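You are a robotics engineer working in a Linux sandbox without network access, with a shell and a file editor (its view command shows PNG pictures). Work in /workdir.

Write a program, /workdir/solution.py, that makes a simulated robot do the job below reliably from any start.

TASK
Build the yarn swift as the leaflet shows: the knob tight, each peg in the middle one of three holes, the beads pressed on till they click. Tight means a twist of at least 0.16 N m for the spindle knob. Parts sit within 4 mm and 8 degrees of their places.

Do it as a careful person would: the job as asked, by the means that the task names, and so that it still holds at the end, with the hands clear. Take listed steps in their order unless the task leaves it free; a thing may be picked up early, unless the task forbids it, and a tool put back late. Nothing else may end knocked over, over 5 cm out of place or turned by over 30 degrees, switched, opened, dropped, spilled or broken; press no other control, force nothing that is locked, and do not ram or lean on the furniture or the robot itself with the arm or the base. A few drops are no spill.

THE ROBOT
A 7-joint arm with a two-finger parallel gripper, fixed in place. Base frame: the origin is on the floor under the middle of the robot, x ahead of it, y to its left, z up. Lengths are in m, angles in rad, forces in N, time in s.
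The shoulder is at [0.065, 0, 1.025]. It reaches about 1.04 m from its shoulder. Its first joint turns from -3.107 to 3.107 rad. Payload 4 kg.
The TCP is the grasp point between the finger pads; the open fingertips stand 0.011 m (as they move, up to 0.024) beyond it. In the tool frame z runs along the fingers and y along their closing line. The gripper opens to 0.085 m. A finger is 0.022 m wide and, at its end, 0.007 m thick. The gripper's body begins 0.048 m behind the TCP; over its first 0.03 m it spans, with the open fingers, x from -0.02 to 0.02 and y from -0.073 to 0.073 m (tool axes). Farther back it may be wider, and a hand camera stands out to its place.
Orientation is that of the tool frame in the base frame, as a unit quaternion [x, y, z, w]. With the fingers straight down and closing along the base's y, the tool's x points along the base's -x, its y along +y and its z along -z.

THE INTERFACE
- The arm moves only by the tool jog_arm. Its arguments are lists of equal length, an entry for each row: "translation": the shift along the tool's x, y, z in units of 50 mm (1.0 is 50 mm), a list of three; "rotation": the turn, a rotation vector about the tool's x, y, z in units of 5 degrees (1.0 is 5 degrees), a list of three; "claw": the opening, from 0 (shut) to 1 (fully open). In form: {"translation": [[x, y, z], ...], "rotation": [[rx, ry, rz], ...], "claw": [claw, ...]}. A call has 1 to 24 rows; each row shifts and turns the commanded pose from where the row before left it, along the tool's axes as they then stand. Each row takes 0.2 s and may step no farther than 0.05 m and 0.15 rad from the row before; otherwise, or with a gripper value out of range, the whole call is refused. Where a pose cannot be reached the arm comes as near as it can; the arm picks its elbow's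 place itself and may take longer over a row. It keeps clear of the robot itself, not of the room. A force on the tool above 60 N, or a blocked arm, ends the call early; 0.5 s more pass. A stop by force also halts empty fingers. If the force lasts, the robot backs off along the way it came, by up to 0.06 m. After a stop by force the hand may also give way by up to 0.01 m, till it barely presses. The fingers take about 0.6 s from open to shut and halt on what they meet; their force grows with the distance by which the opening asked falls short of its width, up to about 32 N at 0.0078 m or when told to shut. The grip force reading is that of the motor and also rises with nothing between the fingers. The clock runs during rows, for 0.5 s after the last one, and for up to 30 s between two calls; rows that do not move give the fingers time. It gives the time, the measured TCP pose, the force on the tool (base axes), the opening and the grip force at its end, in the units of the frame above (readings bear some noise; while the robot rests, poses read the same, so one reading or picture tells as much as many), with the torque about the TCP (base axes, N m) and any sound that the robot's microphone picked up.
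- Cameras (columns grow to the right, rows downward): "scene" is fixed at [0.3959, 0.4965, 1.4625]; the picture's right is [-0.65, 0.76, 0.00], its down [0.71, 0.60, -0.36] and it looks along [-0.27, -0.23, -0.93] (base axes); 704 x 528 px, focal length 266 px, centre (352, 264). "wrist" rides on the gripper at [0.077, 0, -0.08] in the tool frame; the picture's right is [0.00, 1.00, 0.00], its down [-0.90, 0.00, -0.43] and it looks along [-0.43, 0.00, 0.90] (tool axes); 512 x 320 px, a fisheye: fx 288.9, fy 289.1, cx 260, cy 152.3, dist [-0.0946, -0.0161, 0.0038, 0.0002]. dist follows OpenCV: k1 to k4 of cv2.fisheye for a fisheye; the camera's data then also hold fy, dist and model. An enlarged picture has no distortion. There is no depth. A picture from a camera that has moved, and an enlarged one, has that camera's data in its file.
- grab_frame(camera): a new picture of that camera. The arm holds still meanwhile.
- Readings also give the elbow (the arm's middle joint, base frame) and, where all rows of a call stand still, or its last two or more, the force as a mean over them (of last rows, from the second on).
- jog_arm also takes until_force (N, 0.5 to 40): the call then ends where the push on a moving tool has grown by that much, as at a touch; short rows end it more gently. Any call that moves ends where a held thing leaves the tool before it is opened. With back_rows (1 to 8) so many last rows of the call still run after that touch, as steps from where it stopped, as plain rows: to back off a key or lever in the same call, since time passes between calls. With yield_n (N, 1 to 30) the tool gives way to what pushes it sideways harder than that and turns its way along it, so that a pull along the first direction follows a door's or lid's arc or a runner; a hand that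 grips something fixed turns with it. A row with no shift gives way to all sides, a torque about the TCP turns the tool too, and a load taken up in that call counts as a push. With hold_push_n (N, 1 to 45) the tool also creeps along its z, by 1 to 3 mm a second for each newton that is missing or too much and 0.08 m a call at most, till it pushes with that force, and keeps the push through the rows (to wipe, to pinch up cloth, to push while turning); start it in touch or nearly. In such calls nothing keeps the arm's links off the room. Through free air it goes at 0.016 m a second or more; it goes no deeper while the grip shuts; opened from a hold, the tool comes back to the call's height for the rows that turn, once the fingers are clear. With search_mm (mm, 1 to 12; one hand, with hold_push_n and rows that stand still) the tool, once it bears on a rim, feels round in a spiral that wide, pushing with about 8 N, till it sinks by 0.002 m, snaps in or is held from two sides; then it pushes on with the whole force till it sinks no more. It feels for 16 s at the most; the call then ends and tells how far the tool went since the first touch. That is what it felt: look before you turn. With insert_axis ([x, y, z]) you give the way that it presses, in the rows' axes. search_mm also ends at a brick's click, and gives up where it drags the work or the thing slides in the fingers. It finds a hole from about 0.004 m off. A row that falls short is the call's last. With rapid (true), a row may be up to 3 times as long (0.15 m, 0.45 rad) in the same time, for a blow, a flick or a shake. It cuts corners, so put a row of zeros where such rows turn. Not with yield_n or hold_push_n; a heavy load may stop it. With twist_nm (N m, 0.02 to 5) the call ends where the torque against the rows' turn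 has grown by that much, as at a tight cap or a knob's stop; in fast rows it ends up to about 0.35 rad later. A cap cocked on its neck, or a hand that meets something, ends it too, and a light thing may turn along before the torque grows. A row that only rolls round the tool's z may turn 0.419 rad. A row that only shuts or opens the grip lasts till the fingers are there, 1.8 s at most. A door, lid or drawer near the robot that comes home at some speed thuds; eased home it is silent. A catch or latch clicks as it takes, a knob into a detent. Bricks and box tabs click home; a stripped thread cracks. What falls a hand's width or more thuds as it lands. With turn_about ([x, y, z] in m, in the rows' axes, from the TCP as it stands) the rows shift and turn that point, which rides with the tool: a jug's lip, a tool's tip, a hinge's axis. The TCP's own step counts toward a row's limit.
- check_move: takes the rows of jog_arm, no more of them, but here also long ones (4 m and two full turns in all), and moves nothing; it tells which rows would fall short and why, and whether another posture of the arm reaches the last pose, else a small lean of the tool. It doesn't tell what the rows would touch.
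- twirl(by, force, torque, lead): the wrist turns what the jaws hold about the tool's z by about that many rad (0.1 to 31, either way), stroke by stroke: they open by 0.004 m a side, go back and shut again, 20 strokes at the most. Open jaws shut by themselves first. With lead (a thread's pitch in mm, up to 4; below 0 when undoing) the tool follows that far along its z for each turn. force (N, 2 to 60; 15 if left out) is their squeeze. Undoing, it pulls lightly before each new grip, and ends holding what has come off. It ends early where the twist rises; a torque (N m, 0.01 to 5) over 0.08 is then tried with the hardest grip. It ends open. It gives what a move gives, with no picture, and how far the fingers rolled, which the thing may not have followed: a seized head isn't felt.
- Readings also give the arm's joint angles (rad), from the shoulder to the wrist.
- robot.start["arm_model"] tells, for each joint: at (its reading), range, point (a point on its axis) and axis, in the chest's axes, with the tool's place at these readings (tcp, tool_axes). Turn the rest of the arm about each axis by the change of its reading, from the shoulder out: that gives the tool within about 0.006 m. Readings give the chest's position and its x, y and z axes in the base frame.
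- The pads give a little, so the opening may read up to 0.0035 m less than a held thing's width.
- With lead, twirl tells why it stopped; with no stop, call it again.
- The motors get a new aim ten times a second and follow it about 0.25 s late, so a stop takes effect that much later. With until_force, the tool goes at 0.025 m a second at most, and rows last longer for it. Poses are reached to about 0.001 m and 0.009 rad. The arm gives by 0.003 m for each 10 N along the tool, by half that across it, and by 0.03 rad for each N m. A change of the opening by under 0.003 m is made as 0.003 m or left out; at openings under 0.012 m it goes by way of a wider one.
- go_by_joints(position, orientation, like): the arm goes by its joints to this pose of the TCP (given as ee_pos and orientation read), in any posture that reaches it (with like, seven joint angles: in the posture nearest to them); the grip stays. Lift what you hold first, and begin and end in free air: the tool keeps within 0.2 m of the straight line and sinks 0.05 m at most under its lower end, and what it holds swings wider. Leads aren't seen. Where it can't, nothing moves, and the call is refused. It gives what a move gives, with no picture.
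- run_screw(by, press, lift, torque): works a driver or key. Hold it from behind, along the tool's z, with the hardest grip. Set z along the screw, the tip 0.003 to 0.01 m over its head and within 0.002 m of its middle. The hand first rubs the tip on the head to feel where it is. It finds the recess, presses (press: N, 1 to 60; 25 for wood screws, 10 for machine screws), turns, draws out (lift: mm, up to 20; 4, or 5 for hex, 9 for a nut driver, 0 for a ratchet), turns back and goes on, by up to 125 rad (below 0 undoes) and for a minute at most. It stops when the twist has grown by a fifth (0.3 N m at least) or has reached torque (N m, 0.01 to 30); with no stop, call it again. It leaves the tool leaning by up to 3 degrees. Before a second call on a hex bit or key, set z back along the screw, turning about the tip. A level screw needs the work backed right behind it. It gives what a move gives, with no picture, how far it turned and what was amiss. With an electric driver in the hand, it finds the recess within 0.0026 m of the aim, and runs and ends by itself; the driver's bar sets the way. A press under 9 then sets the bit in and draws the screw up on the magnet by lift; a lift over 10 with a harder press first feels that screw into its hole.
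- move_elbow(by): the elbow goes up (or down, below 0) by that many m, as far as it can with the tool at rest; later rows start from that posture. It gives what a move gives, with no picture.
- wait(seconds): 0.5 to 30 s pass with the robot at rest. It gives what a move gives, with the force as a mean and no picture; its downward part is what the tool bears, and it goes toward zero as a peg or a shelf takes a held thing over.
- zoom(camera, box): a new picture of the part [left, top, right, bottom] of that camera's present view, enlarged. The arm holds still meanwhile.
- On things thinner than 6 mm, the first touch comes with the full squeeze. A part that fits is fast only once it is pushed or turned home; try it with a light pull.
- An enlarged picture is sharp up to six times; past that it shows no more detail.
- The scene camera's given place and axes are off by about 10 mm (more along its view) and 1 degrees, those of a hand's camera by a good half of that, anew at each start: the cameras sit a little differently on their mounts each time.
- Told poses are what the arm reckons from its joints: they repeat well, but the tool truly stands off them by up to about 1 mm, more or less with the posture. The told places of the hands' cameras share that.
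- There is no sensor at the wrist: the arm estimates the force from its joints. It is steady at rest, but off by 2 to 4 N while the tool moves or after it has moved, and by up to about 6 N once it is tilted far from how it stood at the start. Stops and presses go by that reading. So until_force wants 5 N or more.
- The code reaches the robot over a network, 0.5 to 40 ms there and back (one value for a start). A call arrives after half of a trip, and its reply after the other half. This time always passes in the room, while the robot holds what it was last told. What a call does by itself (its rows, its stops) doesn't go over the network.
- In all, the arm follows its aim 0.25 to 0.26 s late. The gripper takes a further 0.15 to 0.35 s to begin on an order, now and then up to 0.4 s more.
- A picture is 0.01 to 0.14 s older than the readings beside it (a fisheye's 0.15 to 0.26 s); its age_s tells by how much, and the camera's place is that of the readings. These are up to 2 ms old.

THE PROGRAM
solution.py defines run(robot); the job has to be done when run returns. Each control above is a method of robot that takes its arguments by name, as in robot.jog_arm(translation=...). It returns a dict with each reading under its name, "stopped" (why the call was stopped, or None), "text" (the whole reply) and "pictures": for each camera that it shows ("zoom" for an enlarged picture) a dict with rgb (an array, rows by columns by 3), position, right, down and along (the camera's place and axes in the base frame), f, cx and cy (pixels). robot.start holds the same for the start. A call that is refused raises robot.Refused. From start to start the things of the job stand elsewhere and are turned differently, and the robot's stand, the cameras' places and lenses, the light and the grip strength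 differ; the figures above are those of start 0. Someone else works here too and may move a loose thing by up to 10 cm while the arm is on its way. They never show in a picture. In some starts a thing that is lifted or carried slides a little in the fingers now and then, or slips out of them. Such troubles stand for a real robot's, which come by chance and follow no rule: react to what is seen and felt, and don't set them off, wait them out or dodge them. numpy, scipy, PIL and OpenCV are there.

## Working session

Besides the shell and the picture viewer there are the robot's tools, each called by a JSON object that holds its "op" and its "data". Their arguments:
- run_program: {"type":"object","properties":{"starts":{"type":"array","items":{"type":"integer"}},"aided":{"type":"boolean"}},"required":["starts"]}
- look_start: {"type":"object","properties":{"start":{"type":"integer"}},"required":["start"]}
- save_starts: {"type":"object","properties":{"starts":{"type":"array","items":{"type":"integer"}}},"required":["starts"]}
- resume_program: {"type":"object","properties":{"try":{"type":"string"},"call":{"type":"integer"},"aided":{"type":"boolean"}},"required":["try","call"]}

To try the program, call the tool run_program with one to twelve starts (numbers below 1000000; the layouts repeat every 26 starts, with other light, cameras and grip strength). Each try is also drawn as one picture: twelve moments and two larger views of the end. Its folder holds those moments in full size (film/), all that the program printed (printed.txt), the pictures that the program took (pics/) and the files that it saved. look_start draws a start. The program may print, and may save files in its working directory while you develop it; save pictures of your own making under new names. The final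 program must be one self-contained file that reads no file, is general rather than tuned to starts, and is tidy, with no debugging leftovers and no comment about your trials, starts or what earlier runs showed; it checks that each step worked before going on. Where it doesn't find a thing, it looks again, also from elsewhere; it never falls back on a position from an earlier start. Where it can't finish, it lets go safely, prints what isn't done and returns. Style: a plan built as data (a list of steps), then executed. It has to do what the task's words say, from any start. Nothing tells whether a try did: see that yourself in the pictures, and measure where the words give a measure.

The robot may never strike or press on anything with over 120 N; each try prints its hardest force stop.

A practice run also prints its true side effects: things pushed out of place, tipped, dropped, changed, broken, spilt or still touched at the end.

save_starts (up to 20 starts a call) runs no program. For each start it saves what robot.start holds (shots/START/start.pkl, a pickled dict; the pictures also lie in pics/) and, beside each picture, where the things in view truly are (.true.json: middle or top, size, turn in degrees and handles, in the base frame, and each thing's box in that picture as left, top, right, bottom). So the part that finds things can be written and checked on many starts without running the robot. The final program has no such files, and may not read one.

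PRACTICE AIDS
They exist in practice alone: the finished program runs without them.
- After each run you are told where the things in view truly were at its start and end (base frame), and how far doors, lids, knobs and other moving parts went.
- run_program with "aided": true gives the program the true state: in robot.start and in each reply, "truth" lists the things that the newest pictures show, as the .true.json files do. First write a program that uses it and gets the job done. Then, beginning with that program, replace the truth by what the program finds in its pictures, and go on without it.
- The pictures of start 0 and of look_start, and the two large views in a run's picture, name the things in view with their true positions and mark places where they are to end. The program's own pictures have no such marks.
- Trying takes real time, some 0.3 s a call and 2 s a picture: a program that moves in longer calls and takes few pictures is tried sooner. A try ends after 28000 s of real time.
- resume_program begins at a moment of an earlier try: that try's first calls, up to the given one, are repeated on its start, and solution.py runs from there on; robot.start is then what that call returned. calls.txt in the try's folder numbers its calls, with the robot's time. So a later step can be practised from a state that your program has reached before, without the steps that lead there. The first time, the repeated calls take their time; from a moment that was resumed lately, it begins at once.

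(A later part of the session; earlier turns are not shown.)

```bash
cd /workdir && grep -n "not found\|== \|peg" runs/060_start39/log.txt | sed -n 1,60p; cat runs/060_start39/printed.txt | head -20
```

```text
2:== find the table  t=0
3:== calibrate the hand camera  t=0
14:   v2 peg rack q0.86 n80 at [566.18 110.85   2.75] d [-8.32 -5.65  2.75] rot [0.   0.   0.59]
15:   v2 peg rack q0.12 n80 at [568.4  109.51  -1.7 ] d [-6.1  -6.99 -1.7 ] rot [0.   0.   2.04]
16:   v2 peg rack q0.10 n80 at [570.19 121.51   2.55] d [-4.31  5.01  2.55] rot [0.   0.   0.16]
17:   v2 peg rack q0.12 n80 at [577.64 131.68   2.36] d [ 3.14 15.18  2.36] rot [0.   0.   2.61]
18:   v2 peg rack q0.12 n80 at [574.77 131.12  -0.71] d [ 0.27 14.62 -0.71] rot [ 0.    0.   -0.03]
19:   v2 peg rack q0.06 n80 at [573.94 111.46   4.7 ] d [-0.56 -5.04  4.7 ] rot [ 0.    0.   -0.49]
20:   v2 peg rack q0.12 n80 at [579.02 109.05  -3.07] d [ 4.52 -7.45 -3.07] rot [0. 0. 0.]
21:   v2 peg rack q0.10 n80 at [575.25 102.82   2.58] d [  0.75 -13.68   2.58] rot [0.   0.   0.59]
49:   v6 yarn peg q0.96 n104 at [567.32  75.13   6.82] d [ 0.19 -0.52  2.12] rot [0. 0. 0.]
50:   v6 yarn peg q0.98 n104 at [531.32 110.3    7.4 ] d [-0.09 -0.34  2.7 ] rot [0. 0. 0.]
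51:   v6 yarn peg q0.80 n104 at [602.43 111.06   6.69] d [ 0.31 -0.31  1.99] rot [0. 0. 0.]
52:   v6 yarn peg q0.81 n104 at [566.33 146.1    7.55] d [-0.07 -0.26  2.85] rot [0. 0. 0.]
97:   v15 peg bead q0.98 n60 at [272.48 662.36   3.44] d [-1.02 -3.14  3.44] rot [0. 0. 0.]
101:   v17 peg bead q0.97 n60 at [404.14 697.37   0.14] d [-1.86 -3.63  0.14] rot [0. 0. 0.]
103:   v18 peg bead q0.95 n60 at [236.37 772.98  -1.44] d [ 0.37 -2.02 -1.44] rot [0. 0. 0.]
105:   v19 peg bead q0.93 n60 at [148.62 804.78  -1.97] d [-0.38 -2.22 -1.97] rot [0. 0. 0.]
180:== find the parts  t=128
230:   v36 peg bead q0.95 n60 at [277.97 669.25  -5.23] d [ 0.97 -0.75 -5.23] rot [0. 0. 0.]
253:   v42 peg rack q0.65 n80 at [574.14 113.36   0.9 ] d [-8.36 -9.14  0.9 ] rot [0.   0.   0.11]
254:   v42 peg rack q0.15 n80 at [577.6  108.31   0.03] d [ -4.9  -14.19   0.03] rot [0.   0.   1.33]
255:   v42 peg rack q0.12 n80 at [570.81 121.93   1.59] d [-11.69  -0.57   1.59] rot [ 0.    0.   -2.23]
256:   v42 peg rack q0.11 n80 at [580.3  116.6    0.31] d [-2.2  -5.9   0.31] rot [0.   0.   2.21]
257:   v42 peg rack q0.14 n80 at [583.32 117.4    0.86] d [ 0.82 -5.1   0.86] rot [0.   0.   1.45]
258:   v42 peg rack q0.06 n80 at [587.74 118.44   1.53] d [ 5.24 -4.06  1.53] rot [0.   0.   1.13]
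259:   v42 peg rack q0.14 n80 at [589.57 134.67  -0.73] d [ 7.07 12.17 -0.73] rot [0.   0.   1.36]
260:   v42 peg rack q0.21 n80 at [577.89 122.26  -0.68] d [-4.61 -0.24 -0.68] rot [ 0.    0.   -0.11]
262:   v43 yarn peg q0.31 n104 at [570.73  74.52  19.27] d [-3.66 -3.74 14.57] rot [0. 0. 0.]
263:   v43 yarn peg q0.29 n104 at [534.82 109.84  18.46] d [-4.14 -3.71 13.76] rot [0. 0. 0.]
264:   v43 yarn peg q0.83 n98 at [605.95 109.91   3.55] d [-3.73 -3.77 -1.15] rot [0. 0. 0.]
265:   v43 yarn peg q0.87 n98 at [569.99 144.91   4.6 ] d [-4.26 -4.05 -0.1 ] rot [0. 0. 0.]
269:   v44 yarn peg q0.41 n104 at [583.81  68.2   37.  ] d [  9.42 -10.05  32.3 ] rot [0. 0. 0.]
270:   v44 yarn peg q0.44 n16 at [550.67 100.99   4.7 ] d [ 11.7  -12.56   0.  ] rot [0. 0. 0.]
281:   v46 yarn peg q0.00 n0 at [574.39  78.26   4.7 ] d [0. 0. 0.] rot [0. 0. 0.]
282:   v46 yarn peg q0.13 n23 at [532.93 103.36   4.71] d [ -6.04 -10.18   0.01] rot [0. 0. 0.]
286:   v47 peg bead q0.92 n60 at [406.56 700.58  -2.43] d [-1.44 -1.42 -2.43] rot [0. 0. 0.]
288:   v48 peg bead q0.98 n60 at [238.94 777.64  -3.13] d [-1.06 -2.36 -3.13] rot [0. 0. 0.]
290:   v49 peg bead q1.00 n60 at [150.14 811.8   -5.8 ] d [-1.94  0.42 -5.8 ] rot [0. 0. 0.]
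299:   v51 yarn peg q0.33 n104 at [571.08  74.57   6.26] d [-3.31 -3.69  1.56] rot [0. 0. 0.]
300:   v51 yarn peg q0.28 n25 at [543.81 109.57   4.45] d [ 4.84 -3.97 -0.25] rot [0. 0. 0.]
304:   v52 yarn peg q0.46 n104 at [569.65  73.47 -16.68] d [ -4.75  -4.78 -21.38] rot [0. 0. 0.]
305:   v52 yarn peg q0.51 n104 at [534.13 109.07   0.82] d [-4.84 -4.47 -3.88] rot [0. 0. 0.]
309:   v53 yarn peg q0.00 n0 at [574.39  78.26   4.7 ] d [0. 0. 0.] rot [0. 0. 0.]
310:   v53 yarn peg q0.00 n0 at [538.97 113.54   4.7 ] d [0. 0. 0.] rot [0. 0. 0.]
314:   v54 yarn peg q0.00 n0 at [574.39  78.26   4.7 ] d [0. 0. 0.] rot [0. 0. 0.]
315:   v54 yarn peg q0.00 n0 at [538.97 113.54   4.7 ] d [0. 0. 0.] rot [0. 0. 0.]
333:   v55 yarn peg q0.00 n0 at [574.39  78.26   4.7 ] d [0. 0. 0.] rot [0. 0. 0.]
334:   v55 yarn peg q0.00 n0 at [538.97 113.54   4.7 ] d [0. 0. 0.] rot [0. 0. 0.]
338:   v56 yarn peg q0.00 n0 at [574.39  78.26   4.7 ] d [0. 0. 0.] rot [0. 0. 0.]
339:   v56 yarn peg q0.00 n0 at [538.97 113.54   4.7 ] d [0. 0. 0.] rot [0. 0. 0.]
343:   v57 yarn peg q0.00 n0 at [574.39  78.26   4.7 ] d [0. 0. 0.] rot [0. 0. 0.]
344:   v57 yarn peg q0.00 n0 at [538.97 113.54   4.7 ] d [0. 0. 0.] rot [0. 0. 0.]
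349:   v58 yarn peg q0.30 n104 at [570.57  74.71  19.02] d [-3.82 -3.55 14.32] rot [0. 0. 0.]
350:   v58 yarn peg q0.30 n104 at [534.56 109.87  18.77] d [-4.41 -3.67 14.07] rot [0. 0. 0.]
361:   v60 yarn peg q0.17 n98 at [573.74  79.51   4.95] d [-0.66  1.25  0.25] rot [0. 0. 0.]
362:   v60 yarn peg q0.30 n98 at [549.6  101.61 -24.63] d [ 10.63 -11.94 -29.33] rot [0. 0. 0.]
375:   v61 yarn peg q0.00 n0 at [574.39  78.26   4.7 ] d [0. 0. 0.] rot [0. 0. 0.]
376:   v61 yarn peg q0.09 n22 at [536.37 116.09   4.7 ] d [-2.6   2.55 -0.  ] rot [0. 0. 0.]
380:   v62 yarn peg q0.41 n104 at [583.51  68.47  36.33] d [ 9.12 -9.78 31.63] rot [0. 0. 0.]
find the parts: not found: yarn peg
The yarn swift is built.
```

```bash
cd /workdir && cat dev/p4.py
```

```text
# ---------------------------------------------------------------- the table

TABLE_COLOUR = np.array([0.87, 0.99, 1.14])
TINT = 0.08     # half of what the table is bluer than grey, whatever the camera's colour cast
CELL = 0.002
GRID = np.stack(np.meshgrid(np.arange(-0.95, 1.1, CELL), np.arange(-1.0, 1.0, CELL), [TABLE + 0.006]), -1)[:, :, 0]


def grown(mask, by):
    size = 2 * int(round(by / CELL)) + 1
    return cv2.dilate(mask.astype(np.uint8), cv2.getStructuringElement(cv2.MORPH_ELLIPSE, (size, size))) > 0


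def shrunk(mask, by):
    return ~grown(~mask, by)


def patches(mask, least):
    """The connected parts of a mask that cover at least this area."""
    count, labels, stats, _ = cv2.connectedComponentsWithStats(mask.astype(np.uint8), connectivity=4)
    return [labels == k for k in range(1, count) if stats[k, cv2.CC_STAT_AREA] * CELL ** 2 >= least]


def hull(mask, least):
    """The convex hull of those parts of a mask that cover at least this area."""
    filled = np.zeros(mask.shape, np.uint8)
    if parts := patches(mask, least):
        cv2.fillConvexPoly(filled, cv2.convexHull(cv2.findNonZero(np.any(parts, 0).astype(np.uint8))), 1)
    return filled > 0


def middle_bearing(points, otherwise):
    """The bearing of the middle of those points that are within easy reach."""
    points = points[np.abs(radius(points) - 0.6) < 0.25]
    return bearing(points.mean(0)) if len(points) else otherwise


@dataclass(frozen=True)
class Blob:
    pose: Pose          # its middle, with x along its length
    length: float
    breadth: float
    colour: np.ndarray


class Map:
    """A picture laid out on the plane of the table."""

    def __init__(self, view, reach=0.42):
        self.view = view
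        column, row = np.round((view.camera.p - GRID[0, 0])[:2] / CELL).astype(int)
        cells = int(reach / CELL)
        self.window = np.s_[max(row - cells, 0):row + cells, max(column - cells, 0):column + cells]
        self.points = GRID[self.window]
        pixels = view.pixels(self.points)
        rgb = cv2.blur(sample(view.rgb, pixels).astype(np.float32), (2, 2)) + 4
        self.seen = (sample(view.unhidden(), pixels) > 0) & (view.camera.into(self.points)[..., 2] > 0)
        blueness = np.log(rgb[..., 2] / rgb[..., :2].max(-1))
        bluest = np.percentile(np.where(self.seen, blueness, -1), 100 - 5 * self.seen.mean())
        bluish = self.seen & (blueness > max(bluest - TINT, 0.02))
        self.bare, self.colours = bluish, rgb
        if bluish.any():
            self.bare = self.seen & (blueness > np.median(blueness[bluish]) - TINT)
            self.colours = rgb / np.median(rgb[bluish], 0) * TABLE_COLOUR

    def beneath(self, point):
        """Whether the camera looks down steeply enough on this point."""
        return norm(flat(point - self.view.camera.p)) < 0.9 * (self.view.camera.p[2] - TABLE)

    def cover(self, solids):
        """The cells that these solids hide."""
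        eye = self.view.camera.p
        mask = np.zeros(self.seen.shape, np.uint8)
        for solid in solids:
            rays = solid.surface() - eye
            cast = eye + rays * (self.points[0, 0, 2] - eye[2]) / np.minimum(rays[:, 2:], -0.02)
            cells = np.round((cast - self.points[0, 0])[:, :2] / CELL).astype(np.int32)
            cv2.fillConvexPoly(mask, cv2.convexHull(cells), 1)
        return mask > 0

    def blobs(self, solids, white=()):
        """What lies beneath the camera, besides these solids: on the table or, if it is of wood, on the white ones."""
        bare = self.bare | grown(self.cover(white), 0.004) & (self.colours[..., 0] < 1.4 * self.colours[..., 2])
        unknown = self.seen & shrunk(hull(self.bare, 0.005), 0.004) & ~grown(self.cover(solids), 0.004)
        for patch in patches(grown(shrunk(unknown & ~bare, CELL), CELL), 1.2e-4):
            rim = grown(patch, 0.006) & ~grown(patch, CELL) & unknown
            if patch.sum() * CELL ** 2 < 0.035 and rim.any() and bare[rim].mean() > 0.6:
                middle, sides, angle = cv2.minAreaRect(self.points[patch][:, :2].astype(np.float32))
                yaw = angle * DEG + (sides[1] > sides[0]) * np.pi / 2
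                if self.beneath(at_height(middle, TABLE)):
                    yield Blob(upright(at_height(middle, TABLE), yaw), max(sides) + CELL, min(sides) + CELL,
                               np.median(self.colours[patch], 0))

    def paper_edge(self):
        """Points where a large bright sheet borders on the bare table."""
        bright = self.seen & ~self.bare & (self.colours[..., 1] > 1.15)
        sheets = [grown(patch, 0.004) & self.bare for patch in patches(grown(bright, CELL), 0.022)]
        return self.points[np.any([np.zeros_like(bright), *sheets], 0)]


def leaflet_solids(edge):
    """The leaning leaflet, from points on its border, most of which lie along its foot."""
    if len(edge) < 100:
        return []

    def best_line(yaw):
        depth = edge @ heading(yaw)
        counts, bounds = np.histogram(depth, np.arange(depth.min(), depth.max() + 0.016, 0.008))
        return counts.max(), yaw, bounds[counts.argmax()] + 0.004

    _, yaw, depth = max(best_line(yaw) for yaw in bearing(edge.mean(0)) + np.arange(-50, 50, 0.5) * DEG)
    foot = upright(at_height(depth * heading(yaw), TABLE), yaw)
    along = foot.into(edge)
    ends = np.percentile(along[np.abs(along[:, 0]) < 0.006, 1], [1, 99])
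    board = Pose(np.array([0, ends.mean(), 0]), turn([0, -60 * DEG, 0])) @ Pose(np.array([0.15, 0, -0.06]))
    return [Solid(foot @ board, np.array([0.16, max(np.ptp(ends) / 2, 0.44 - np.ptp(ends) / 2) + 0.01, 0.06]))]


def guesses(kind, blob):
    """The poses in which a part of this kind could make this blob, or a blob of which this is a part."""
    length, breadth, height = np.array(kind.size) * MM
    along = blob.pose.R[:, 0]
    if not kind.colour(blob.colour):
        return []
    if kind is PEG:
        spots = [blob.pose.p + end * along * (blob.length - height) / 2 for end in (-1, 1)]
        slender = 0.045 < blob.length < 0.125 and blob.breadth < 0.024
        return [lying(kind, spot, way) for spot in spots for way in (along, -along) if slender]
    if kind in ARMS:
        return [blob.pose] * bool(0.15 < blob.length < 1.1 * length and 0.8 < blob.breadth / breadth < 1.9)
    if not (0.75 < blob.length / length < 1.2 + 0.8 * height / length and blob.breadth > 0.4 * breadth):
        return []
    turns = np.linspace(0, kind.period, int(kind.period / (11 * DEG)), endpoint=False) if kind.period else [0]
    return [upright(blob.pose.p, blob.pose.yaw + by) for by in turns]


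def lying(kind, spot, way, tilt=90):
    """The pose of a round part over this spot that has toppled toward way by tilt (degrees)."""
    axes = turn(tilt * DEG * np.cross(UP, way)) @ np.column_stack([way, np.cross(UP, way), UP])
    return Pose(spot + (kind.width * UP - kind.size[2] * axes[:, 2]) / 2 * MM, axes)


def other_rests(thing, eye):
    """The poses in which a thing that shows about here may also rest.

    A bead stays on any of its faces; a fallen peg lies on the table or on the rack, or leans from one to the other.
    """
    kind, ray = thing.kind, eye - thing.middle
    if kind is BEAD:
        ways = heading(np.arange(20) * np.pi / 10)
        return [Pose(thing.spot)] + [lying(kind, thing.spot, way, tilt) for way in ways for tilt in (90, 101, 126, 157)]
    if kind is PEG and thing.pose.toppled:
        way, lowest = np.cross(thing.pose.R[:, 1], UP), thing.middle - kind.width / 2 * MM * UP
        return [lying(kind, lowest + ray * (TABLE + rise * MM - lowest[2]) / ray[2], way, tilt)
                for rise, tilt in ((0, 90), (21, 90), (10, 76), (10, 104), (17, 68), (17, 112))]
    return []


def borne(thing, solids):
    """Whether a fallen thing lies on the table or on one of these solids, without reaching into any."""
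    gap = distance_to(solids, thing.surface()).min()
    return gap > -0.004 and (gap < 0.004 or thing.middle[2] < TABLE + 0.01)


def sight(view, kind, pose, reach, others=()):
    """Fits a part that rests in about this pose; a fit at another height, or on few points, counts for less.

    An arm's edges and most of its holes also fit farther along its length, so its best fit has to stand out.
    """
    def fit(start):
        turns = kind.period > 0 or start.toppled
        match = view.match(kind, start, reach, others, give=(5, 5, 3, 0, 0, 8 * turns))
        ray, drop = Thing(kind, match.pose).top - view.camera.p, start.p[2] - match.pose.p[2]
        thing = Thing(kind, match.pose + ray * drop / ray[2])
        doubt = 20 * max(0, abs(drop) - 0.005) + 0.02 * max(0, 40 - match.count)
        doubt += 0.3 * (kind is PEG and start.toppled and not borne(thing, others))
        return Match(thing.pose, match.quality - doubt, match.count)

    def best(matches):
        return max(matches, key=lambda match: match.quality - 0.08 * match.pose.toppled)

    match = fit(pose)
    if kind in ARMS:
        slid = [fit(match.pose + by * match.pose.R[:, 0]) for by in np.arange(-7, 8) * 0.02]
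        match = best(slid)
        lead = min(match.quality - other.quality for other in slid if norm(other.pose.p - match.pose.p) > 0.01)
        return replace(match, quality=match.quality - 3 * max(0, 0.2 - lead))
    rests = other_rests(Thing(kind, pose), view.camera.p) if match.quality < 0.8 else []
    return best([match, *map(fit, rests)])


class Scene:
    """What is known to stand on the table."""

    def __init__(self, eye):
        self.eye = eye
        self.things = []
        self.held = None
        self.leaflet = []
        self.paper_edge = np.zeros((0, 3))
        self.table = np.zeros(GRID.shape[:2], bool)

    def of(self, kind):
        return [thing for thing in self.things if thing.kind is kind]

    def loose(self, *kinds):
        return [t for t in self.things if t.kind in (kinds or KINDS) and not t.fitted and t is not self.held]

    def missing(self):
        return [kind for kind in KINDS if len(self.of(kind)) < kind.count]

    def forget(self, thing):
        self.things = [other for other in self.things if other is not thing]

    def solids(self, *but):
        return self.leaflet + [s for thing in self.things if thing not in (self.held, *but) for s in thing.solids()]

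    def spots(self):
        """Points all over the table, well away from its edges."""
        return flat(GRID[::8, ::8][shrunk(hull(self.table, 0.1), 0.06)[::8, ::8]]) + TABLE * UP

    def notice(self, charting=False):
        """Looks round: forgets the loose things that are gone from their places and finds the new ones."""
        chart = Map(self.eye.wide())
        if charting:
            self.table[chart.window] |= chart.bare
            self.paper_edge = np.vstack([self.paper_edge, chart.paper_edge()])
            self.leaflet = leaflet_solids(self.paper_edge)
        for thing in [thing for thing in self.loose() if chart.beneath(thing.spot)]:
            place = shrunk(chart.cover(thing.solids()), 0.004)
            open_to_view = place & chart.seen & ~grown(chart.cover(self.solids(thing)), 0.004)
            if open_to_view.sum() > max(12, 0.3 * place.sum()) and chart.bare[open_to_view].mean() > 0.45:
                self.forget(thing)
        for blob in chart.blobs(self.solids()):
            if distance_to(self.solids(), blob.pose.p) > 0.002:
                self.identify(blob, [kind for kind in KINDS if kind is not PEG])
        for rack in self.of(RACK):
            if PEG in self.missing() and chart.beneath(rack.pose.p):
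                self.count_pegs(rack)
            for blob in chart.blobs(self.solids(rack), rack.solids()) if PEG in self.missing() else []:
                self.identify(blob, [PEG])

    def identify(self, blob, kinds):
        open_kinds = [kind for kind in kinds if sum(thing.fitted for thing in self.of(kind)) < kind.count]
        trials = [(kind, pose) for kind in open_kinds for pose in guesses(kind, blob)]
        if trials:
            ends = blob.pose.out([(way * (blob.length - blob.breadth) / 2, 0, 0.01) for way in (-1, 1)])
            view = self.eye.look(ends, blob.breadth / 2 + 0.025)
            self.add(*max(((kind, sight(view, kind, pose, 0.016, self.solids())) for kind, pose in trials),
                          key=lambda trial: trial[1].quality))

    def count_pegs(self, rack):
        view = self.eye.look([rack.pose.p, rack.pose.p + 0.106 * UP], 0.05)
        for hole in rack.pose.out(RACK_HOLES):
            if all(norm(flat(peg.pose.p - hole)) > 0.02 for peg in self.of(PEG)):
                self.add(PEG, sight(view, PEG, Pose(hole), 0.004, self.solids()))

    def add(self, kind, match):
        if match.quality >= 0.55:
            thing = Thing(kind, match.pose)
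            for earlier in self.loose(kind):
                if kind.count == 1 or norm(earlier.spot - thing.spot) < kind.size[1] * MM:
                    self.forget(earlier)
            self.things.append(thing)
```

```bash
cd /workdir && sed -n 245,270p runs/060_start39/log.txt; echo; cat runs/060_start68/printed.txt; dev/st.sh 060 2>/dev/null | head -80; cat dev/st.sh
```

```text
   t159.2 [402.9 212.7 278.6] F [ 0.7 -0.7  0. ] w85.1 el [ 147 -106 1423] q [-0.8  0.3 -1.7  2.   0.6  0.8 -0.6]  
   t160.2 [402.8 212.8 278.6] F [ 0.8 -0.8  0. ] w85.1 el [ 147 -105 1423] q [-0.8  0.3 -1.7  2.   0.6  0.8 -0.6]  
   t161.4 [402.8 212.8 278.6] F [ 0.7 -0.8  0. ] w85.1 el [ 147 -105 1423] q [-0.8  0.3 -1.7  2.   0.6  0.8 -0.6]  
   v41 base q0.12 n231 at [601.77  97.59  -6.04] d [11.63  4.67 -6.04] rot [0. 0. 0.]
   t163.6 [463.2  12.6 278.4] F [-0.5 -1.2  1.5] w85.1 el [  83 -140 1421] q [-1.3  0.4 -1.7  2.   0.7  0.8 -0.6]  
   t164.6 [462.9  13.1 278.6] F [-0.1 -0.4  1.2] w85.1 el [  84 -138 1420] q [-1.3  0.4 -1.7  2.   0.7  0.8 -0.6]  
   t165.7 [462.9  13.1 278.6] F [-0.2 -0.3  1.2] w85.1 el [  84 -138 1420] q [-1.3  0.4 -1.7  2.   0.7  0.8 -0.6]  
   v42 base q0.13 n232 at [574.69 129.9   -3.9 ] d [-7.81  7.4  -3.9 ] rot [0. 0. 0.]
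   v42 peg rack q0.65 n80 at [574.14 113.36   0.9 ] d [-8.36 -9.14  0.9 ] rot [0.   0.   0.11]
   v42 peg rack q0.15 n80 at [577.6  108.31   0.03] d [ -4.9  -14.19   0.03] rot [0.   0.   1.33]
   v42 peg rack q0.12 n80 at [570.81 121.93   1.59] d [-11.69  -0.57   1.59] rot [ 0.    0.   -2.23]
   v42 peg rack q0.11 n80 at [580.3  116.6    0.31] d [-2.2  -5.9   0.31] rot [0.   0.   2.21]
   v42 peg rack q0.14 n80 at [583.32 117.4    0.86] d [ 0.82 -5.1   0.86] rot [0.   0.   1.45]
   v42 peg rack q0.06 n80 at [587.74 118.44   1.53] d [ 5.24 -4.06  1.53] rot [0.   0.   1.13]
   v42 peg rack q0.14 n80 at [589.57 134.67  -0.73] d [ 7.07 12.17 -0.73] rot [0.   0.   1.36]
   v42 peg rack q0.21 n80 at [577.89 122.26  -0.68] d [-4.61 -0.24 -0.68] rot [ 0.    0.   -0.11]
   t167.3 [462.9  13.1 278.6] F [-0.2 -0.4  1.2] w85.1 el [  84 -138 1420] q [-1.3  0.4 -1.7  2.   0.7  0.8 -0.6]  
   v43 yarn peg q0.31 n104 at [570.73  74.52  19.27] d [-3.66 -3.74 14.57] rot [0. 0. 0.]
   v43 yarn peg q0.29 n104 at [534.82 109.84  18.46] d [-4.14 -3.71 13.76] rot [0. 0. 0.]
   v43 yarn peg q0.83 n98 at [605.95 109.91   3.55] d [-3.73 -3.77 -1.15] rot [0. 0. 0.]
   v43 yarn peg q0.87 n98 at [569.99 144.91   4.6 ] d [-4.26 -4.05 -0.1 ] rot [0. 0. 0.]
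   t170.2 [670.3  19.2 272.1] F [ 0.  -1.7  2.3] w85.1 el [ 227 -126 1389] q [-0.6  0.5 -0.9  1.8  1.1  0.5 -0.9]  
   t171.2 [670.1  19.1 272.6] F [-0.3 -1.7  2.1] w85.1 el [ 227 -125 1389] q [-0.6  0.5 -0.9  1.8  1.1  0.5 -0.9]  
   t172.3 [670.1  19.1 272.5] F [-0.3 -1.7  2.2] w85.1 el [ 227 -126 1390] q [-0.6  0.5 -0.9  1.8  1.1  0.5 -0.9]  
   v44 yarn peg q0.41 n104 at [583.81  68.2   37.  ] d [  9.42 -10.05  32.3 ] rot [0. 0. 0.]
   v44 yarn peg q0.44 n16 at [550.67 100.99   4.7 ] d [ 11.7  -12.56   0.  ] rot [0. 0. 0.]

make room round the base: the spindle knob isn't where it was
ball bearing on the spindle: the ball bearing isn't where it was
ball bearing on the spindle: the part slipped out of the fingers
The yarn swift is built.
#### runs/060_start107: == hand clear  t=1295
      1 The yarn swift is built.
   reach-or-block lines: 0
#### runs/060_start39: == hand clear  t=1478
      1 find the parts: not found: yarn peg
      1 The yarn swift is built.
   reach-or-block lines: 0
#### runs/060_start40: == hand clear  t=1407
      1 The yarn swift is built.
   reach-or-block lines: 0
#### runs/060_start41: == hand clear  t=1420
      1 thrust washer on the bearing: the fingers missed the thrust washer
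      1 thrust washer on the bearing: the thrust washer has been moved
      1 The yarn swift is built.
   reach-or-block lines: 0
#### runs/060_start42: == hand clear  t=1531
      1 disc 4 over its peg: the fingers missed the yarn rest disc
      1 disc 4 over its peg: the yarn rest disc has been moved
      1 bead 3 on its peg: the part slipped out of the fingers
      1 The yarn swift is built.
   reach-or-block lines: 0
#### runs/060_start43: == hand clear  t=1383
      1 ball bearing on the spindle: the ball bearing doesn't go on
      1 The yarn swift is built.
   reach-or-block lines: 0
#### runs/060_start44: == hand clear  t=1512
      1 ball bearing on the spindle: the ball bearing doesn't go on
      1 The yarn swift is built.
   reach-or-block lines: 0
#### runs/060_start68: == hand clear  t=1529
      1 make room round the base: the spindle knob isn't where it was
      1 ball bearing on the spindle: the ball bearing isn't where it was
      1 ball bearing on the spindle: the part slipped out of the fingers
      1 The yarn swift is built.
   reach-or-block lines: 0
#!/bin/bash
# usage: st.sh RUN  -> short story of each start
cd /workdir; for d in runs/$1_start*; do echo "#### $d: $(grep '^==' $d/log.txt | tail -1)"; grep -v '^  \|^==\|^Not done' $d/log.txt | cut -c1-130 | uniq -c | head -${2:-12}; grep -c "out of reach\|blocked\|leant" $d/log.txt | sed 's/^/   reach-or-block lines: /'; done
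```

```bash
cd /workdir && sed -n 325,465p dev/p6.py
```

```text
        for _ in range(3):
            before = self.hand.pose.p
            if self.hand.line(tool, 0.004, until_force=9) or norm(self.hand.pose.p - tool.p) < 2.5 * MM:
                return True
            if norm(self.hand.pose.p - before) < 2 * MM:
                break
        return False

    def lower(self, seat, beyond):
        """Lowers the held part till it bears or is this far beyond seat. Gives its height over seat."""
        for _ in range(3):
            before = self.part.p[2]
            way = (self.hand.aim @ self.hold).p[2] - seat.p[2] + beyond
            arrived = way < 0.5 * MM or self.hand.shift(-way * UP, 0.0025, until_force=9)
            if arrived or before - self.part.p[2] < 1.5 * MM:
                break
        return self.part.p[2] - seat.p[2]

    def release(self, kind, clear_of):
        """Opens the fingers round a part of this kind and lifts them over this height."""
        hand = self.hand
        hand.set_opening(kind.width * MM + FINGER_PLAY)
        hand.line(highest_above(hand.pose, max(hand.pose.p[2] + 0.05, clear_of + 0.04)), 0.008)

    def let_go(self, pose, clear_of):
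        """Releases the held part, which then has this pose."""
        thing, self.scene.held = self.scene.held, None
        thing.pose = pose
        self.release(thing.kind, max(clear_of, thing.top[2]))
        return thing

    def put_aside(self):
        seat = plan_put(self.scene, self.hold, solids_of(swift_at(self.planned)) if self.planned else [])
        if seat is None:
            raise Trouble(f"the {self.scene.held.kind.name} can't be put down")
        self.travel((seat + 0.033 * UP) @ self.hold.inverse())
        self.lower(seat, beyond=0.002)
        self.let_go(Pose(at_height(self.part.p, seat.p[2]), seat.R), TABLE)

    # Keeping track of the swift, whose arms turn at the lightest touch

    def crossed(self):
        return any(arm.fitted for arm in self.scene.of(DARK_ARM))

    def landmark(self):
        """The outline that shows best where the swift is, and its pose."""
        for kind, arm in ((CROSS, DARK_ARM), (PALE_ARM, PALE_ARM)):
            if any(thing.fitted for thing in self.scene.of(arm)):
                return kind, self.cross + ARM_HEIGHT * UP
        return BASE, self.cross

    def move_swift(self, change):
        """Takes note that the base, with all that is on it, has made this move."""
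        for thing in self.scene.things:
            if thing.fitted or thing.kind is BASE:
                thing.pose = change @ thing.pose
        self.cross = change @ self.cross

    def measure_swift(self, view, reach=0.004):
        """Finds how the swift has shifted, by up to reach, and how its arms have turned. False if it doesn't show."""
        kind, pose = self.landmark()
        for half in np.minimum([2 * DEG, np.pi], kind.period / 2):
            yaws = np.linspace(-half, half, 2 * round(half / (1.6 * DEG)) + 1)
            match = view.match(kind, pose, reach, self.in_hand(), give=(1, 1, 0, 0, 0, 3 * (half > 0)), yaws=yaws)
            if match.quality > 0.5:
                break
        if match.quality > 0.35:
            self.move_swift(match.pose @ pose.inverse())
        return match.quality > 0.35

    def watch_arms(self):
        """Waits till the arms, if any are on, stand still. Gives the angle by which they had turned."""
        first = self.cross.yaw
        for _ in range(10 * (self.landmark()[0] is not BASE)):
            last = self.cross.yaw
            if not self.measure_swift(self.eye.wide()):
                self.find_swift()
                return np.pi
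            if abs(wrap(self.cross.yaw - last)) < 0.3 * DEG:
                break
        return abs(wrap(self.cross.yaw - first))

    def find_swift(self):
        """Looks from high up for where the swift stands and how its arms lie."""
        for by in np.array([0, 40, -40]) * DEG:
            self.travel(within_reach(self.eye.tool_for(self.cross.p, bearing(self.cross.p) + by, 20 * DEG, 0.45)))
            view = self.eye.look(self.cross.p, 0.25)
            if self.measure_swift(view) or self.measure_swift(view, 0.11):
                return
        raise Lost("the swift is nowhere to be seen")

    def turning(self):
        """The things that turn with the cross."""
        return [thing for thing in self.scene.things if thing.fitted and thing.kind is not BASE and self.crossed()]

    def free_turns(self, least):
        """The angles over least by which the cross can be turned, each with its things as they then stand."""
        things = self.turning()
        rest = self.scene.solids(*things, *self.scene.of(BASE))
        for angle in np.array([0, 10, -10, 20, -20, 30, -30, 45, -45] if things else []) * DEG:
            angle += wrap(self.planned.yaw - self.cross.yaw, np.pi / 2)
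            sweep = [[Thing(thing.kind, about(self.cross.p, by) @ thing.pose) for thing in things]
                     for by in np.linspace(0, angle, 9)]
            gaps = [distance_to(rest, np.vstack([thing.surface() for thing in turned])).min() for turned in sweep]
            if abs(angle) > least and min(gaps[1:]) > min(gaps[0], 0.005):
                yield angle, sweep[-1]

    def turn_cross(self, angle):
        """Takes the cross by an end and turns it."""
        hand, goal, self.turned = self.hand, self.cross.yaw + angle, True
        arms = [arm for kind in ARMS for arm in self.scene.of(kind)]
        hand.set_opening(CROSS.width * MM + FINGER_PLAY)
        for _ in range(3):
            self.travel(plan_turn(self.cross, wrap(goal - self.cross.yaw), self.scene.solids(*arms)) + 0.06 * UP)
            if self.watch_arms() < 2 * DEG:
                break
        angle = wrap(goal - self.cross.yaw)
        self.pinch(CROSS, plan_turn(self.cross, angle, self.scene.solids(*arms)), 0.06 * UP)
        turns = np.linspace(0, angle, 2 + int(abs(angle) / (1.5 * DEG)))[1:]
        hand.follow([about(self.cross.p, by) @ hand.aim for by in turns], still=3)
        self.move_swift(about(self.cross.p, angle))
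        self.release(CROSS, TABLE)
        self.watch_arms()

    # Fitting

    def fitted(self, kind, end):
        return next(thing for step, thing in self.done.items() if step.kind is kind and step.end == end)

    def base_in_place(self):
        return any(base.fitted or norm(base.pose.p - self.planned.p) < 0.015 for base in self.scene.of(BASE))

    def carrier(self, step):
        """The thing that takes this step's part, and where the part first meets it, in that thing's frame."""
        if not self.base_in_place():
            raise Trouble("the base has been moved")
        if step.end is None:
            return self.scene.of(BASE)[0], BASE.size[2] * MM * UP
        if step.kind is not PEG:
            return self.fitted(PEG, step.end), PEG.size[2] * MM * UP
        arm = self.scene.of(ARMS[step.end % 2])[0]
```

```bash
cd /workdir && grep -n -B6 -A8 "isn't where it was" runs/060_start68/log.txt | cut -c1-170; grep -n "knob q0.[5-9]\|knob q1\|bearing q0.[5-9]\|bearing q1" runs/060_start68/log.txt | head -30
```

```text
315-   t203.2 [482.7 270.5 274. ] F [-0.6 -0.7 -1.1] w85.3 el [ 198  -43 1420] q [-0.2  0.4 -1.1  1.9  0.6  0.7 -0.6]  
316-   v49 ball bearing q0.18 n160 at [528.37 301.95   4.57] d [-3.13  1.45  4.57] rot [0. 0. 0.]
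317-   v49 brass collar q0.19 n80 at [530.04 299.59 -11.48] d [ -1.46  -0.91 -11.48] rot [0. 0. 0.]
318-   v49 spindle knob q1.00 n140 at [530.13 298.33   0.12] d [-1.37 -2.17  0.12] rot [ 0.    0.   -1.85]
319-   v49 spindle knob q1.00 n140 at [530.12 298.33   0.2 ] d [-1.38 -2.17  0.2 ] rot [  0.     0.   -13.85]
320-   v49 spindle knob q1.00 n140 at [530.13 298.33   0.13] d [-1.37 -2.17  0.13] rot [ 0.    0.   10.14]
321:make room round the base: the spindle knob isn't where it was
322-== make room round the base  t=203
323-   t207.2 [414.3 332.5 215.9] F [ 0.8  0.  -0.5] w85.3 el [ 211   27 1416] q [ 0.2  0.4 -0.8  1.9  0.8  0.7 -1. ]  
324-   t208.3 [414.3 332.5 215.8] F [ 0.9 -0.1 -0.5] w85.3 el [ 210   26 1417] q [ 0.2  0.4 -0.8  1.9  0.8  0.7 -1. ]  
325-   t210.0 [414.3 332.5 215.9] F [ 0.9  0.  -0.3] w59.2 el [ 210   26 1417] q [ 0.2  0.4 -0.8  1.9  0.8  0.7 -1. ]  
326-   t212.6 [444.5 347.8  85.4] F [-0.3 -0.5  0.1] w59.2 el [ 305   93 1354] q [ 0.4  0.7 -0.6  2.   1.4  0.5 -1.6]  
327-   t213.6 [444.7 347.9  85.9] F [-0.2 -0.4  0.1] w59.2 el [ 305   93 1355] q [ 0.4  0.7 -0.6  2.   1.4  0.5 -1.6]  
328-   v50 yarn rest disc q1.00 n80 at [447.7  349.87   0.94] d [ 0.04 -0.18  0.94] rot [0. 0. 0.]
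329-   t215.5 [444.8 349.2  66.8] F [-0.9 -1.1  0.8] w59.2 el [ 311  104 1345] q [ 0.4  0.7 -0.6  2.   1.5  0.5 -1.7]  
--
432-   v55 ball bearing q1.00 n160 at [265.42 493.45   0.17] d [-0.58 -2.55  0.17] rot [0. 0. 0.]
433-   v55 thrust washer q0.45 n80 at [265.78 493.22   4.22] d [-0.22 -2.78  4.22] rot [0. 0. 0.]
434-   v55 brass collar q0.30 n80 at [267.06 491.     4.64] d [ 1.06 -5.    4.64] rot [0. 0. 0.]
435-   v55 spindle knob q0.34 n140 at [265.37 493.46   4.73] d [-0.63 -2.54  4.73] rot [0.   0.   0.32]
436-   v55 spindle knob q0.21 n140 at [265.19 493.99   9.46] d [-0.81 -2.01  9.46] rot [ 0.   0.  -8.6]
437-   v55 spindle knob q0.31 n140 at [265.54 493.38   5.58] d [-0.46 -2.62  5.58] rot [ 0.    0.   -0.03]
438:ball bearing on the spindle: the ball bearing isn't where it was
439-== ball bearing on the spindle  t=362
440-   t365.8 [264.3 495.2 218.6] F [-0.2 -0.4  0.4] w85.3 el [ 223  138 1387] q [ 0.7  0.5 -0.7  1.6  0.5  0.9 -0.6]  
441-   t366.8 [264.5 495.  218.8] F [-0.1 -0.4  0.3] w85.3 el [ 223  138 1387] q [ 0.7  0.5 -0.7  1.6  0.5  0.9 -0.6]  
442-   t368.4 [264.5 495.  218.8] F [-0.2 -0.4  0.3] w51.2 el [ 223  138 1387] q [ 0.7  0.5 -0.7  1.6  0.5  0.9 -0.6]  
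443-   t370.0 [263.6 491.6  85.9] F [-1.4 -0.1  0.2] w51.2 el [ 249  198 1344] q [ 0.8  0.7 -0.6  1.8  0.8  0.6 -0.8]  
444-   t371.1 [263.8 491.6  86.1] F [-1.2 -0.1  0.1] w51.2 el [ 251  197 1343] q [ 0.8  0.7 -0.6  1.8  0.8  0.6 -0.8]  
445-   v56 ball bearing q0.98 n160 at [265.54 493.55   0.66] d [0.15 0.08 0.66] rot [0. 0. 0.]
446-   t373.0 [264.3 490.8  67.3] F [-1.7  1.3  0.7] w51.2 el [ 250  209 1336] q [ 0.8  0.7 -0.5  1.8  0.8  0.5 -0.9]  
28:   v2 spindle knob q0.91 n142 at [525.64 291.36  -1.06] d [-4.36 -0.64 -1.06] rot [0.   0.   6.31]
29:   v2 spindle knob q0.92 n142 at [525.3  291.45  -0.66] d [-4.7  -0.55 -0.66] rot [ 0.    0.   -5.61]
30:   v2 spindle knob q0.87 n142 at [523.67 292.11   1.35] d [-6.33  0.11  1.35] rot [  0.     0.   -15.24]
38:   v6 ball bearing q1.00 n160 at [337.91 461.08   0.36] d [-2.09 -2.92  0.36] rot [0. 0. 0.]
198:   v31 ball bearing q1.00 n160 at [341.48 466.51   0.85] d [-4.52 -2.49  0.85] rot [0. 0. 0.]
230:   v35 spindle knob q0.87 n149 at [530.41 298.43  -0.22] d [-4.09 -1.07 -0.22] rot [ 0.    0.   16.11]
231:   v35 spindle knob q0.88 n149 at [530.79 298.31  -0.75] d [-3.71 -1.19 -0.75] rot [0.   0.   4.11]
232:   v35 spindle knob q0.87 n149 at [530.41 298.4   -0.24] d [-4.09 -1.1  -0.24] rot [ 0.    0.   -7.89]
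318:   v49 spindle knob q1.00 n140 at [530.13 298.33   0.12] d [-1.37 -2.17  0.12] rot [ 0.    0.   -1.85]
319:   v49 spindle knob q1.00 n140 at [530.12 298.33   0.2 ] d [-1.38 -2.17  0.2 ] rot [  0.     0.   -13.85]
320:   v49 spindle knob q1.00 n140 at [530.13 298.33   0.13] d [-1.37 -2.17  0.13] rot [ 0.    0.   10.14]
368:   v52 spindle knob q0.90 n140 at [529.96 298.1   -0.15] d [-0.17 -0.24 -0.15] rot [0.   0.   0.11]
432:   v55 ball bearing q1.00 n160 at [265.42 493.45   0.17] d [-0.58 -2.55  0.17] rot [0. 0. 0.]
445:   v56 ball bearing q0.98 n160 at [265.54 493.55   0.66] d [0.15 0.08 0.66] rot [0. 0. 0.]
457:   v57 ball bearing q1.00 n160 at [267.44 492.55  -0.04] d [-0.56 -2.45 -0.04] rot [0. 0. 0.]
468:   v58 ball bearing q0.99 n160 at [267.55 492.54   0.41] d [ 0.11 -0.    0.41] rot [0. 0. 0.]
477:   v59 ball bearing q0.96 n152 at [492.39 378.69 128.41] d [0.33 0.16 0.12] rot [ 0.47 -0.67  0.  ]
487:   v60 ball bearing q1.00 n106 at [527.07 415.08  42.33] d [ 0.32 -0.08  0.33] rot [0.21 0.   0.  ]
661:   v78 spindle knob q0.76 n152 at [682.07 151.75   0.37] d [ 0.25 -0.07  0.37] rot [0.   0.   0.08]
671:   v79 spindle knob q0.86 n142 at [493.77 383.12 127.72] d [ 0.12 -0.02 -0.48] rot [ 0.41 -0.36 -0.04]
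686:   v81 spindle knob q0.77 n140 at [526.77 414.61  97.18] d [-0.75  0.31  0.68] rot [-0.2  -0.2   2.74]
```

```bash
cd /workdir && cat dev/p2.py
```

```text
# ---------------------------------------------------------------- pictures

def sample(image, pixels):
    pixels = np.asarray(pixels, np.float32)
    return cv2.remap(image, pixels[..., 0], pixels[..., 1], cv2.INTER_LINEAR, borderMode=cv2.BORDER_CONSTANT)


def told_pose(picture):
    axes = np.column_stack([picture["right"], picture["down"], picture["along"]])
    return Pose(np.array(picture["position"], float), Rotation.from_matrix(axes).as_matrix())


def project(lens, points):
    """Pixels of points that are given in the camera's frame."""
    x, y, z = np.moveaxis(points, -1, 0)
    if lens.get("model") == "fisheye":
        r = np.hypot(x, y) + 1e-12
        t = np.minimum(np.arctan2(r, z), 1.4)
        scale = t * np.polyval([*lens["dist"][::-1], 1], t * t) / r
    else:
        scale = 1 / np.maximum(z, 1e-4)
    return np.stack([lens["cx"] + lens["f"] * scale * x, lens["cy"] + lens.get("fy", lens["f"]) * scale * y], -1)


@dataclass(frozen=True)
class Match:
    pose: Pose
    quality: float      # the share of the visible outline that lies on an edge of the picture
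    count: int          # the visible points of the outline


class View:
    """A picture, with the means to lay a part's outline on its edges."""

    def __init__(self, picture, camera, fingers=np.zeros((0, 4))):
        self.picture, self.camera, self.fingers = picture, camera, fingers
        self.rgb = np.ascontiguousarray(picture["rgb"])
        self.slopes = {}

    def pixels(self, points):
        return project(self.picture, self.camera.into(points))

    def unhidden(self):
        """A mask of the pixels that show the room and not the fingers or the lens's dark corners."""
        mask = cv2.erode((self.rgb.max(-1) > 0).astype(np.uint8), np.ones((5, 5), np.uint8))
        centres = self.fingers[:, :3]
        sizes = 1.25 * self.picture["f"] * self.fingers[:, 3] / norm(centres - self.camera.p) + 3
        for centre, size in zip(np.round(self.pixels(centres)).astype(int).tolist(), sizes):
            cv2.circle(mask, centre, int(size), 0, -1)
        return mask

    def slope(self, blur):
        """The picture's gradients along columns and rows, and the size of their noise."""
        if blur not in self.slopes:
            image = cv2.GaussianBlur(16 * np.sqrt(self.rgb.astype(np.float32)), (0, 0), blur)
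            gx, gy = (cv2.Sobel(image, -1, *d) * blur / 8 for d in ((1, 0), (0, 1)))
            self.slopes[blur] = gx, gy, float(np.median(norm(gx[::4, ::4])))
        return self.slopes[blur]

    def shows(self, points, own=(), others=()):
        """Which points are in the picture and not behind the fingers or these solids."""
        uv = self.pixels(points)
        seen = np.all((uv > 3) & (uv < np.array(self.rgb.shape[1::-1]) - 4), -1)
        rays = self.camera.p - points
        length = norm(rays)
        rays = rays / length[:, None]
        to_ball = self.fingers[:, :3] - points[:, None]
        along = np.clip(np.einsum("nkj,nj->nk", to_ball, rays), 0, length[:, None])
        seen &= np.all(norm(to_ball - along[..., None] * rays[:, None]) > self.fingers[:, 3], 1)
        middle = points.mean(0) if len(points) else self.camera.p
        others = [s for s in others if s.distance(middle) < 0.3]
        steps = np.minimum(np.arange(0, 0.16, 0.003), length[seen, None])
        path = points[seen, None] + steps[..., None] * rays[seen, None]
        seen[seen] = (distance_to(own, path).min(1) > -0.6 * MM) & (distance_to(others, path).min(1) > 1.5 * MM)
        return seen

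    def outline(self, kind, pose, others=()):
        """The visible points of a part's outline and their tangents, in the part's frame."""
        edges = kind.outline(pose.into(self.camera.p) / MM)
        points, tangents = np.vstack([e[0] for e in edges]) * MM, np.vstack([e[1] for e in edges])
        seen = self.shows(pose.out(points), Thing(kind, pose).solids(), others)
        return points[seen], tangents[seen]

    def normals(self, pose, points, tangents):
        uv = self.pixels(pose.out(points))
        along = self.pixels(pose.out(points + 1e-4 * tangents)) - uv
        return uv, along[:, ::-1] * (1, -1) / (norm(along)[:, None] + 1e-12)

    def crossing(self, pixels, normals, blur):
        """The gradient's size across and along an edge with these normals."""
        gx, gy, _ = self.slope(blur)
        a, b = sample(gx, pixels), sample(gy, pixels)
        nx, ny = normals[..., :1], normals[..., 1:]
        return norm(a * nx + b * ny), norm(a * ny - b * nx)

    def slide(self, pose, points, tangents, reach):
        """The level shift, up to reach, that lays the outline best on edges, and its score."""
        uv, normals = self.normals(pose, points, tangents)
        middle = pose.out(points).mean(0)
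        per_metre = (self.pixels(middle + MM * np.eye(3)[:2]) - self.pixels(middle)) / MM
        pixel = 1 / norm(per_metre).max()
        blur = float(np.clip(round(reach / pixel / 20), 1.5, 5))
        steps = np.arange(-int(reach / pixel / blur), int(reach / pixel / blur) + 1) * pixel * blur
        shifts = np.stack(np.meshgrid(steps, steps), -1).reshape(-1, 2)
        shifts = shifts[norm(shifts) <= reach]
        scores = []
        for some in np.array_split(shifts, len(shifts) // 2000 + 1):
            across, along = self.crossing(uv + (some @ per_metre)[:, None], normals[None], blur)
            scores.append(np.tanh((across - along) / 10).mean(1))
        scores = np.concatenate(scores)
        return np.append(shifts[scores.argmax()], 0), scores.max()

    def edges_near(self, uv, normals, width):
        """For each outline pixel, the nearest clear edge within width, and whether there is one."""
        offsets = np.arange(-width - 0.5, width + 0.6, 0.5)
        across, along = self.crossing(uv[:, None] + offsets[:, None] * normals[:, None], normals[:, None], 1.0)
        inner = across[:, 1:-1]
        peaks = (inner >= across[:, :-2]) & (inner > across[:, 2:]) & (inner > 1.5 * along[:, 1:-1])
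        peaks &= inner > max(1.5, 3.5 * self.slope(1.0)[2])
        best = (peaks * np.sqrt(inner) * np.exp(-(offsets[1:-1] / width) ** 2)).argmax(1)
        rows = np.arange(len(uv))
        a, b, c = (across[rows, best + k] for k in range(3))
        found = peaks[rows, best]
        offset = offsets[best + 1] + found * 0.25 * (a - c) / np.minimum(a - 2 * b + c, -1e-6)
        return uv + offset[:, None] * normals, found

    def match(self, kind, pose, reach, others=(), give=(5, 5, 0, 0, 0, 0), yaws=(0,), axes=np.eye(3)):
        """Fits a part near pose. give: how far it may shift (mm) and turn (degrees) along these axes."""
        best = (-np.inf, pose)
        for yaw in yaws:
            start = Pose(pose.p, pose.R @ turn(yaw * UP))
            points, tangents = self.outline(kind, start, others)
            if len(points) >= 16:
                shift, score = self.slide(start, points, tangents, reach)
                best = max(best, (score, start + shift), key=lambda b: b[0])
        start = best[1]
        points, tangents = self.outline(kind, start, others)
        if len(points) < 16:
            return Match(pose, 0.0, 0)
        spread = np.array(give) * np.repeat([MM, DEG], 3)
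        free = np.diag(spread)[spread > 0]
        pivot = start.out(points).mean(0)

        def moved(x):
            change = x @ free
            rotation = turn(axes @ change[3:])
            return Pose(pivot + rotation @ (start.p - pivot) + axes @ change[:3], rotation @ start.R)

        x = np.zeros(len(free))
        for width in (5, 3.5, 2.5, 2):
            uv, normals = self.normals(moved(x), points, tangents)
            edges, found = self.edges_near(uv, normals, width)

            def misses(x):
                return ((self.pixels(moved(x).out(points[found])) - edges[found]) * normals[found]).sum(1)

            x = least_squares(lambda x: np.append(misses(x), 0.5 * x), x, loss="soft_l1" if width > 4 else "cauchy",
                              f_scale=0.7, xtol=1e-4, ftol=1e-4).x
        return Match(moved(x), float((np.abs(misses(x)) < 1.2).sum() / len(points)), len(points))
```

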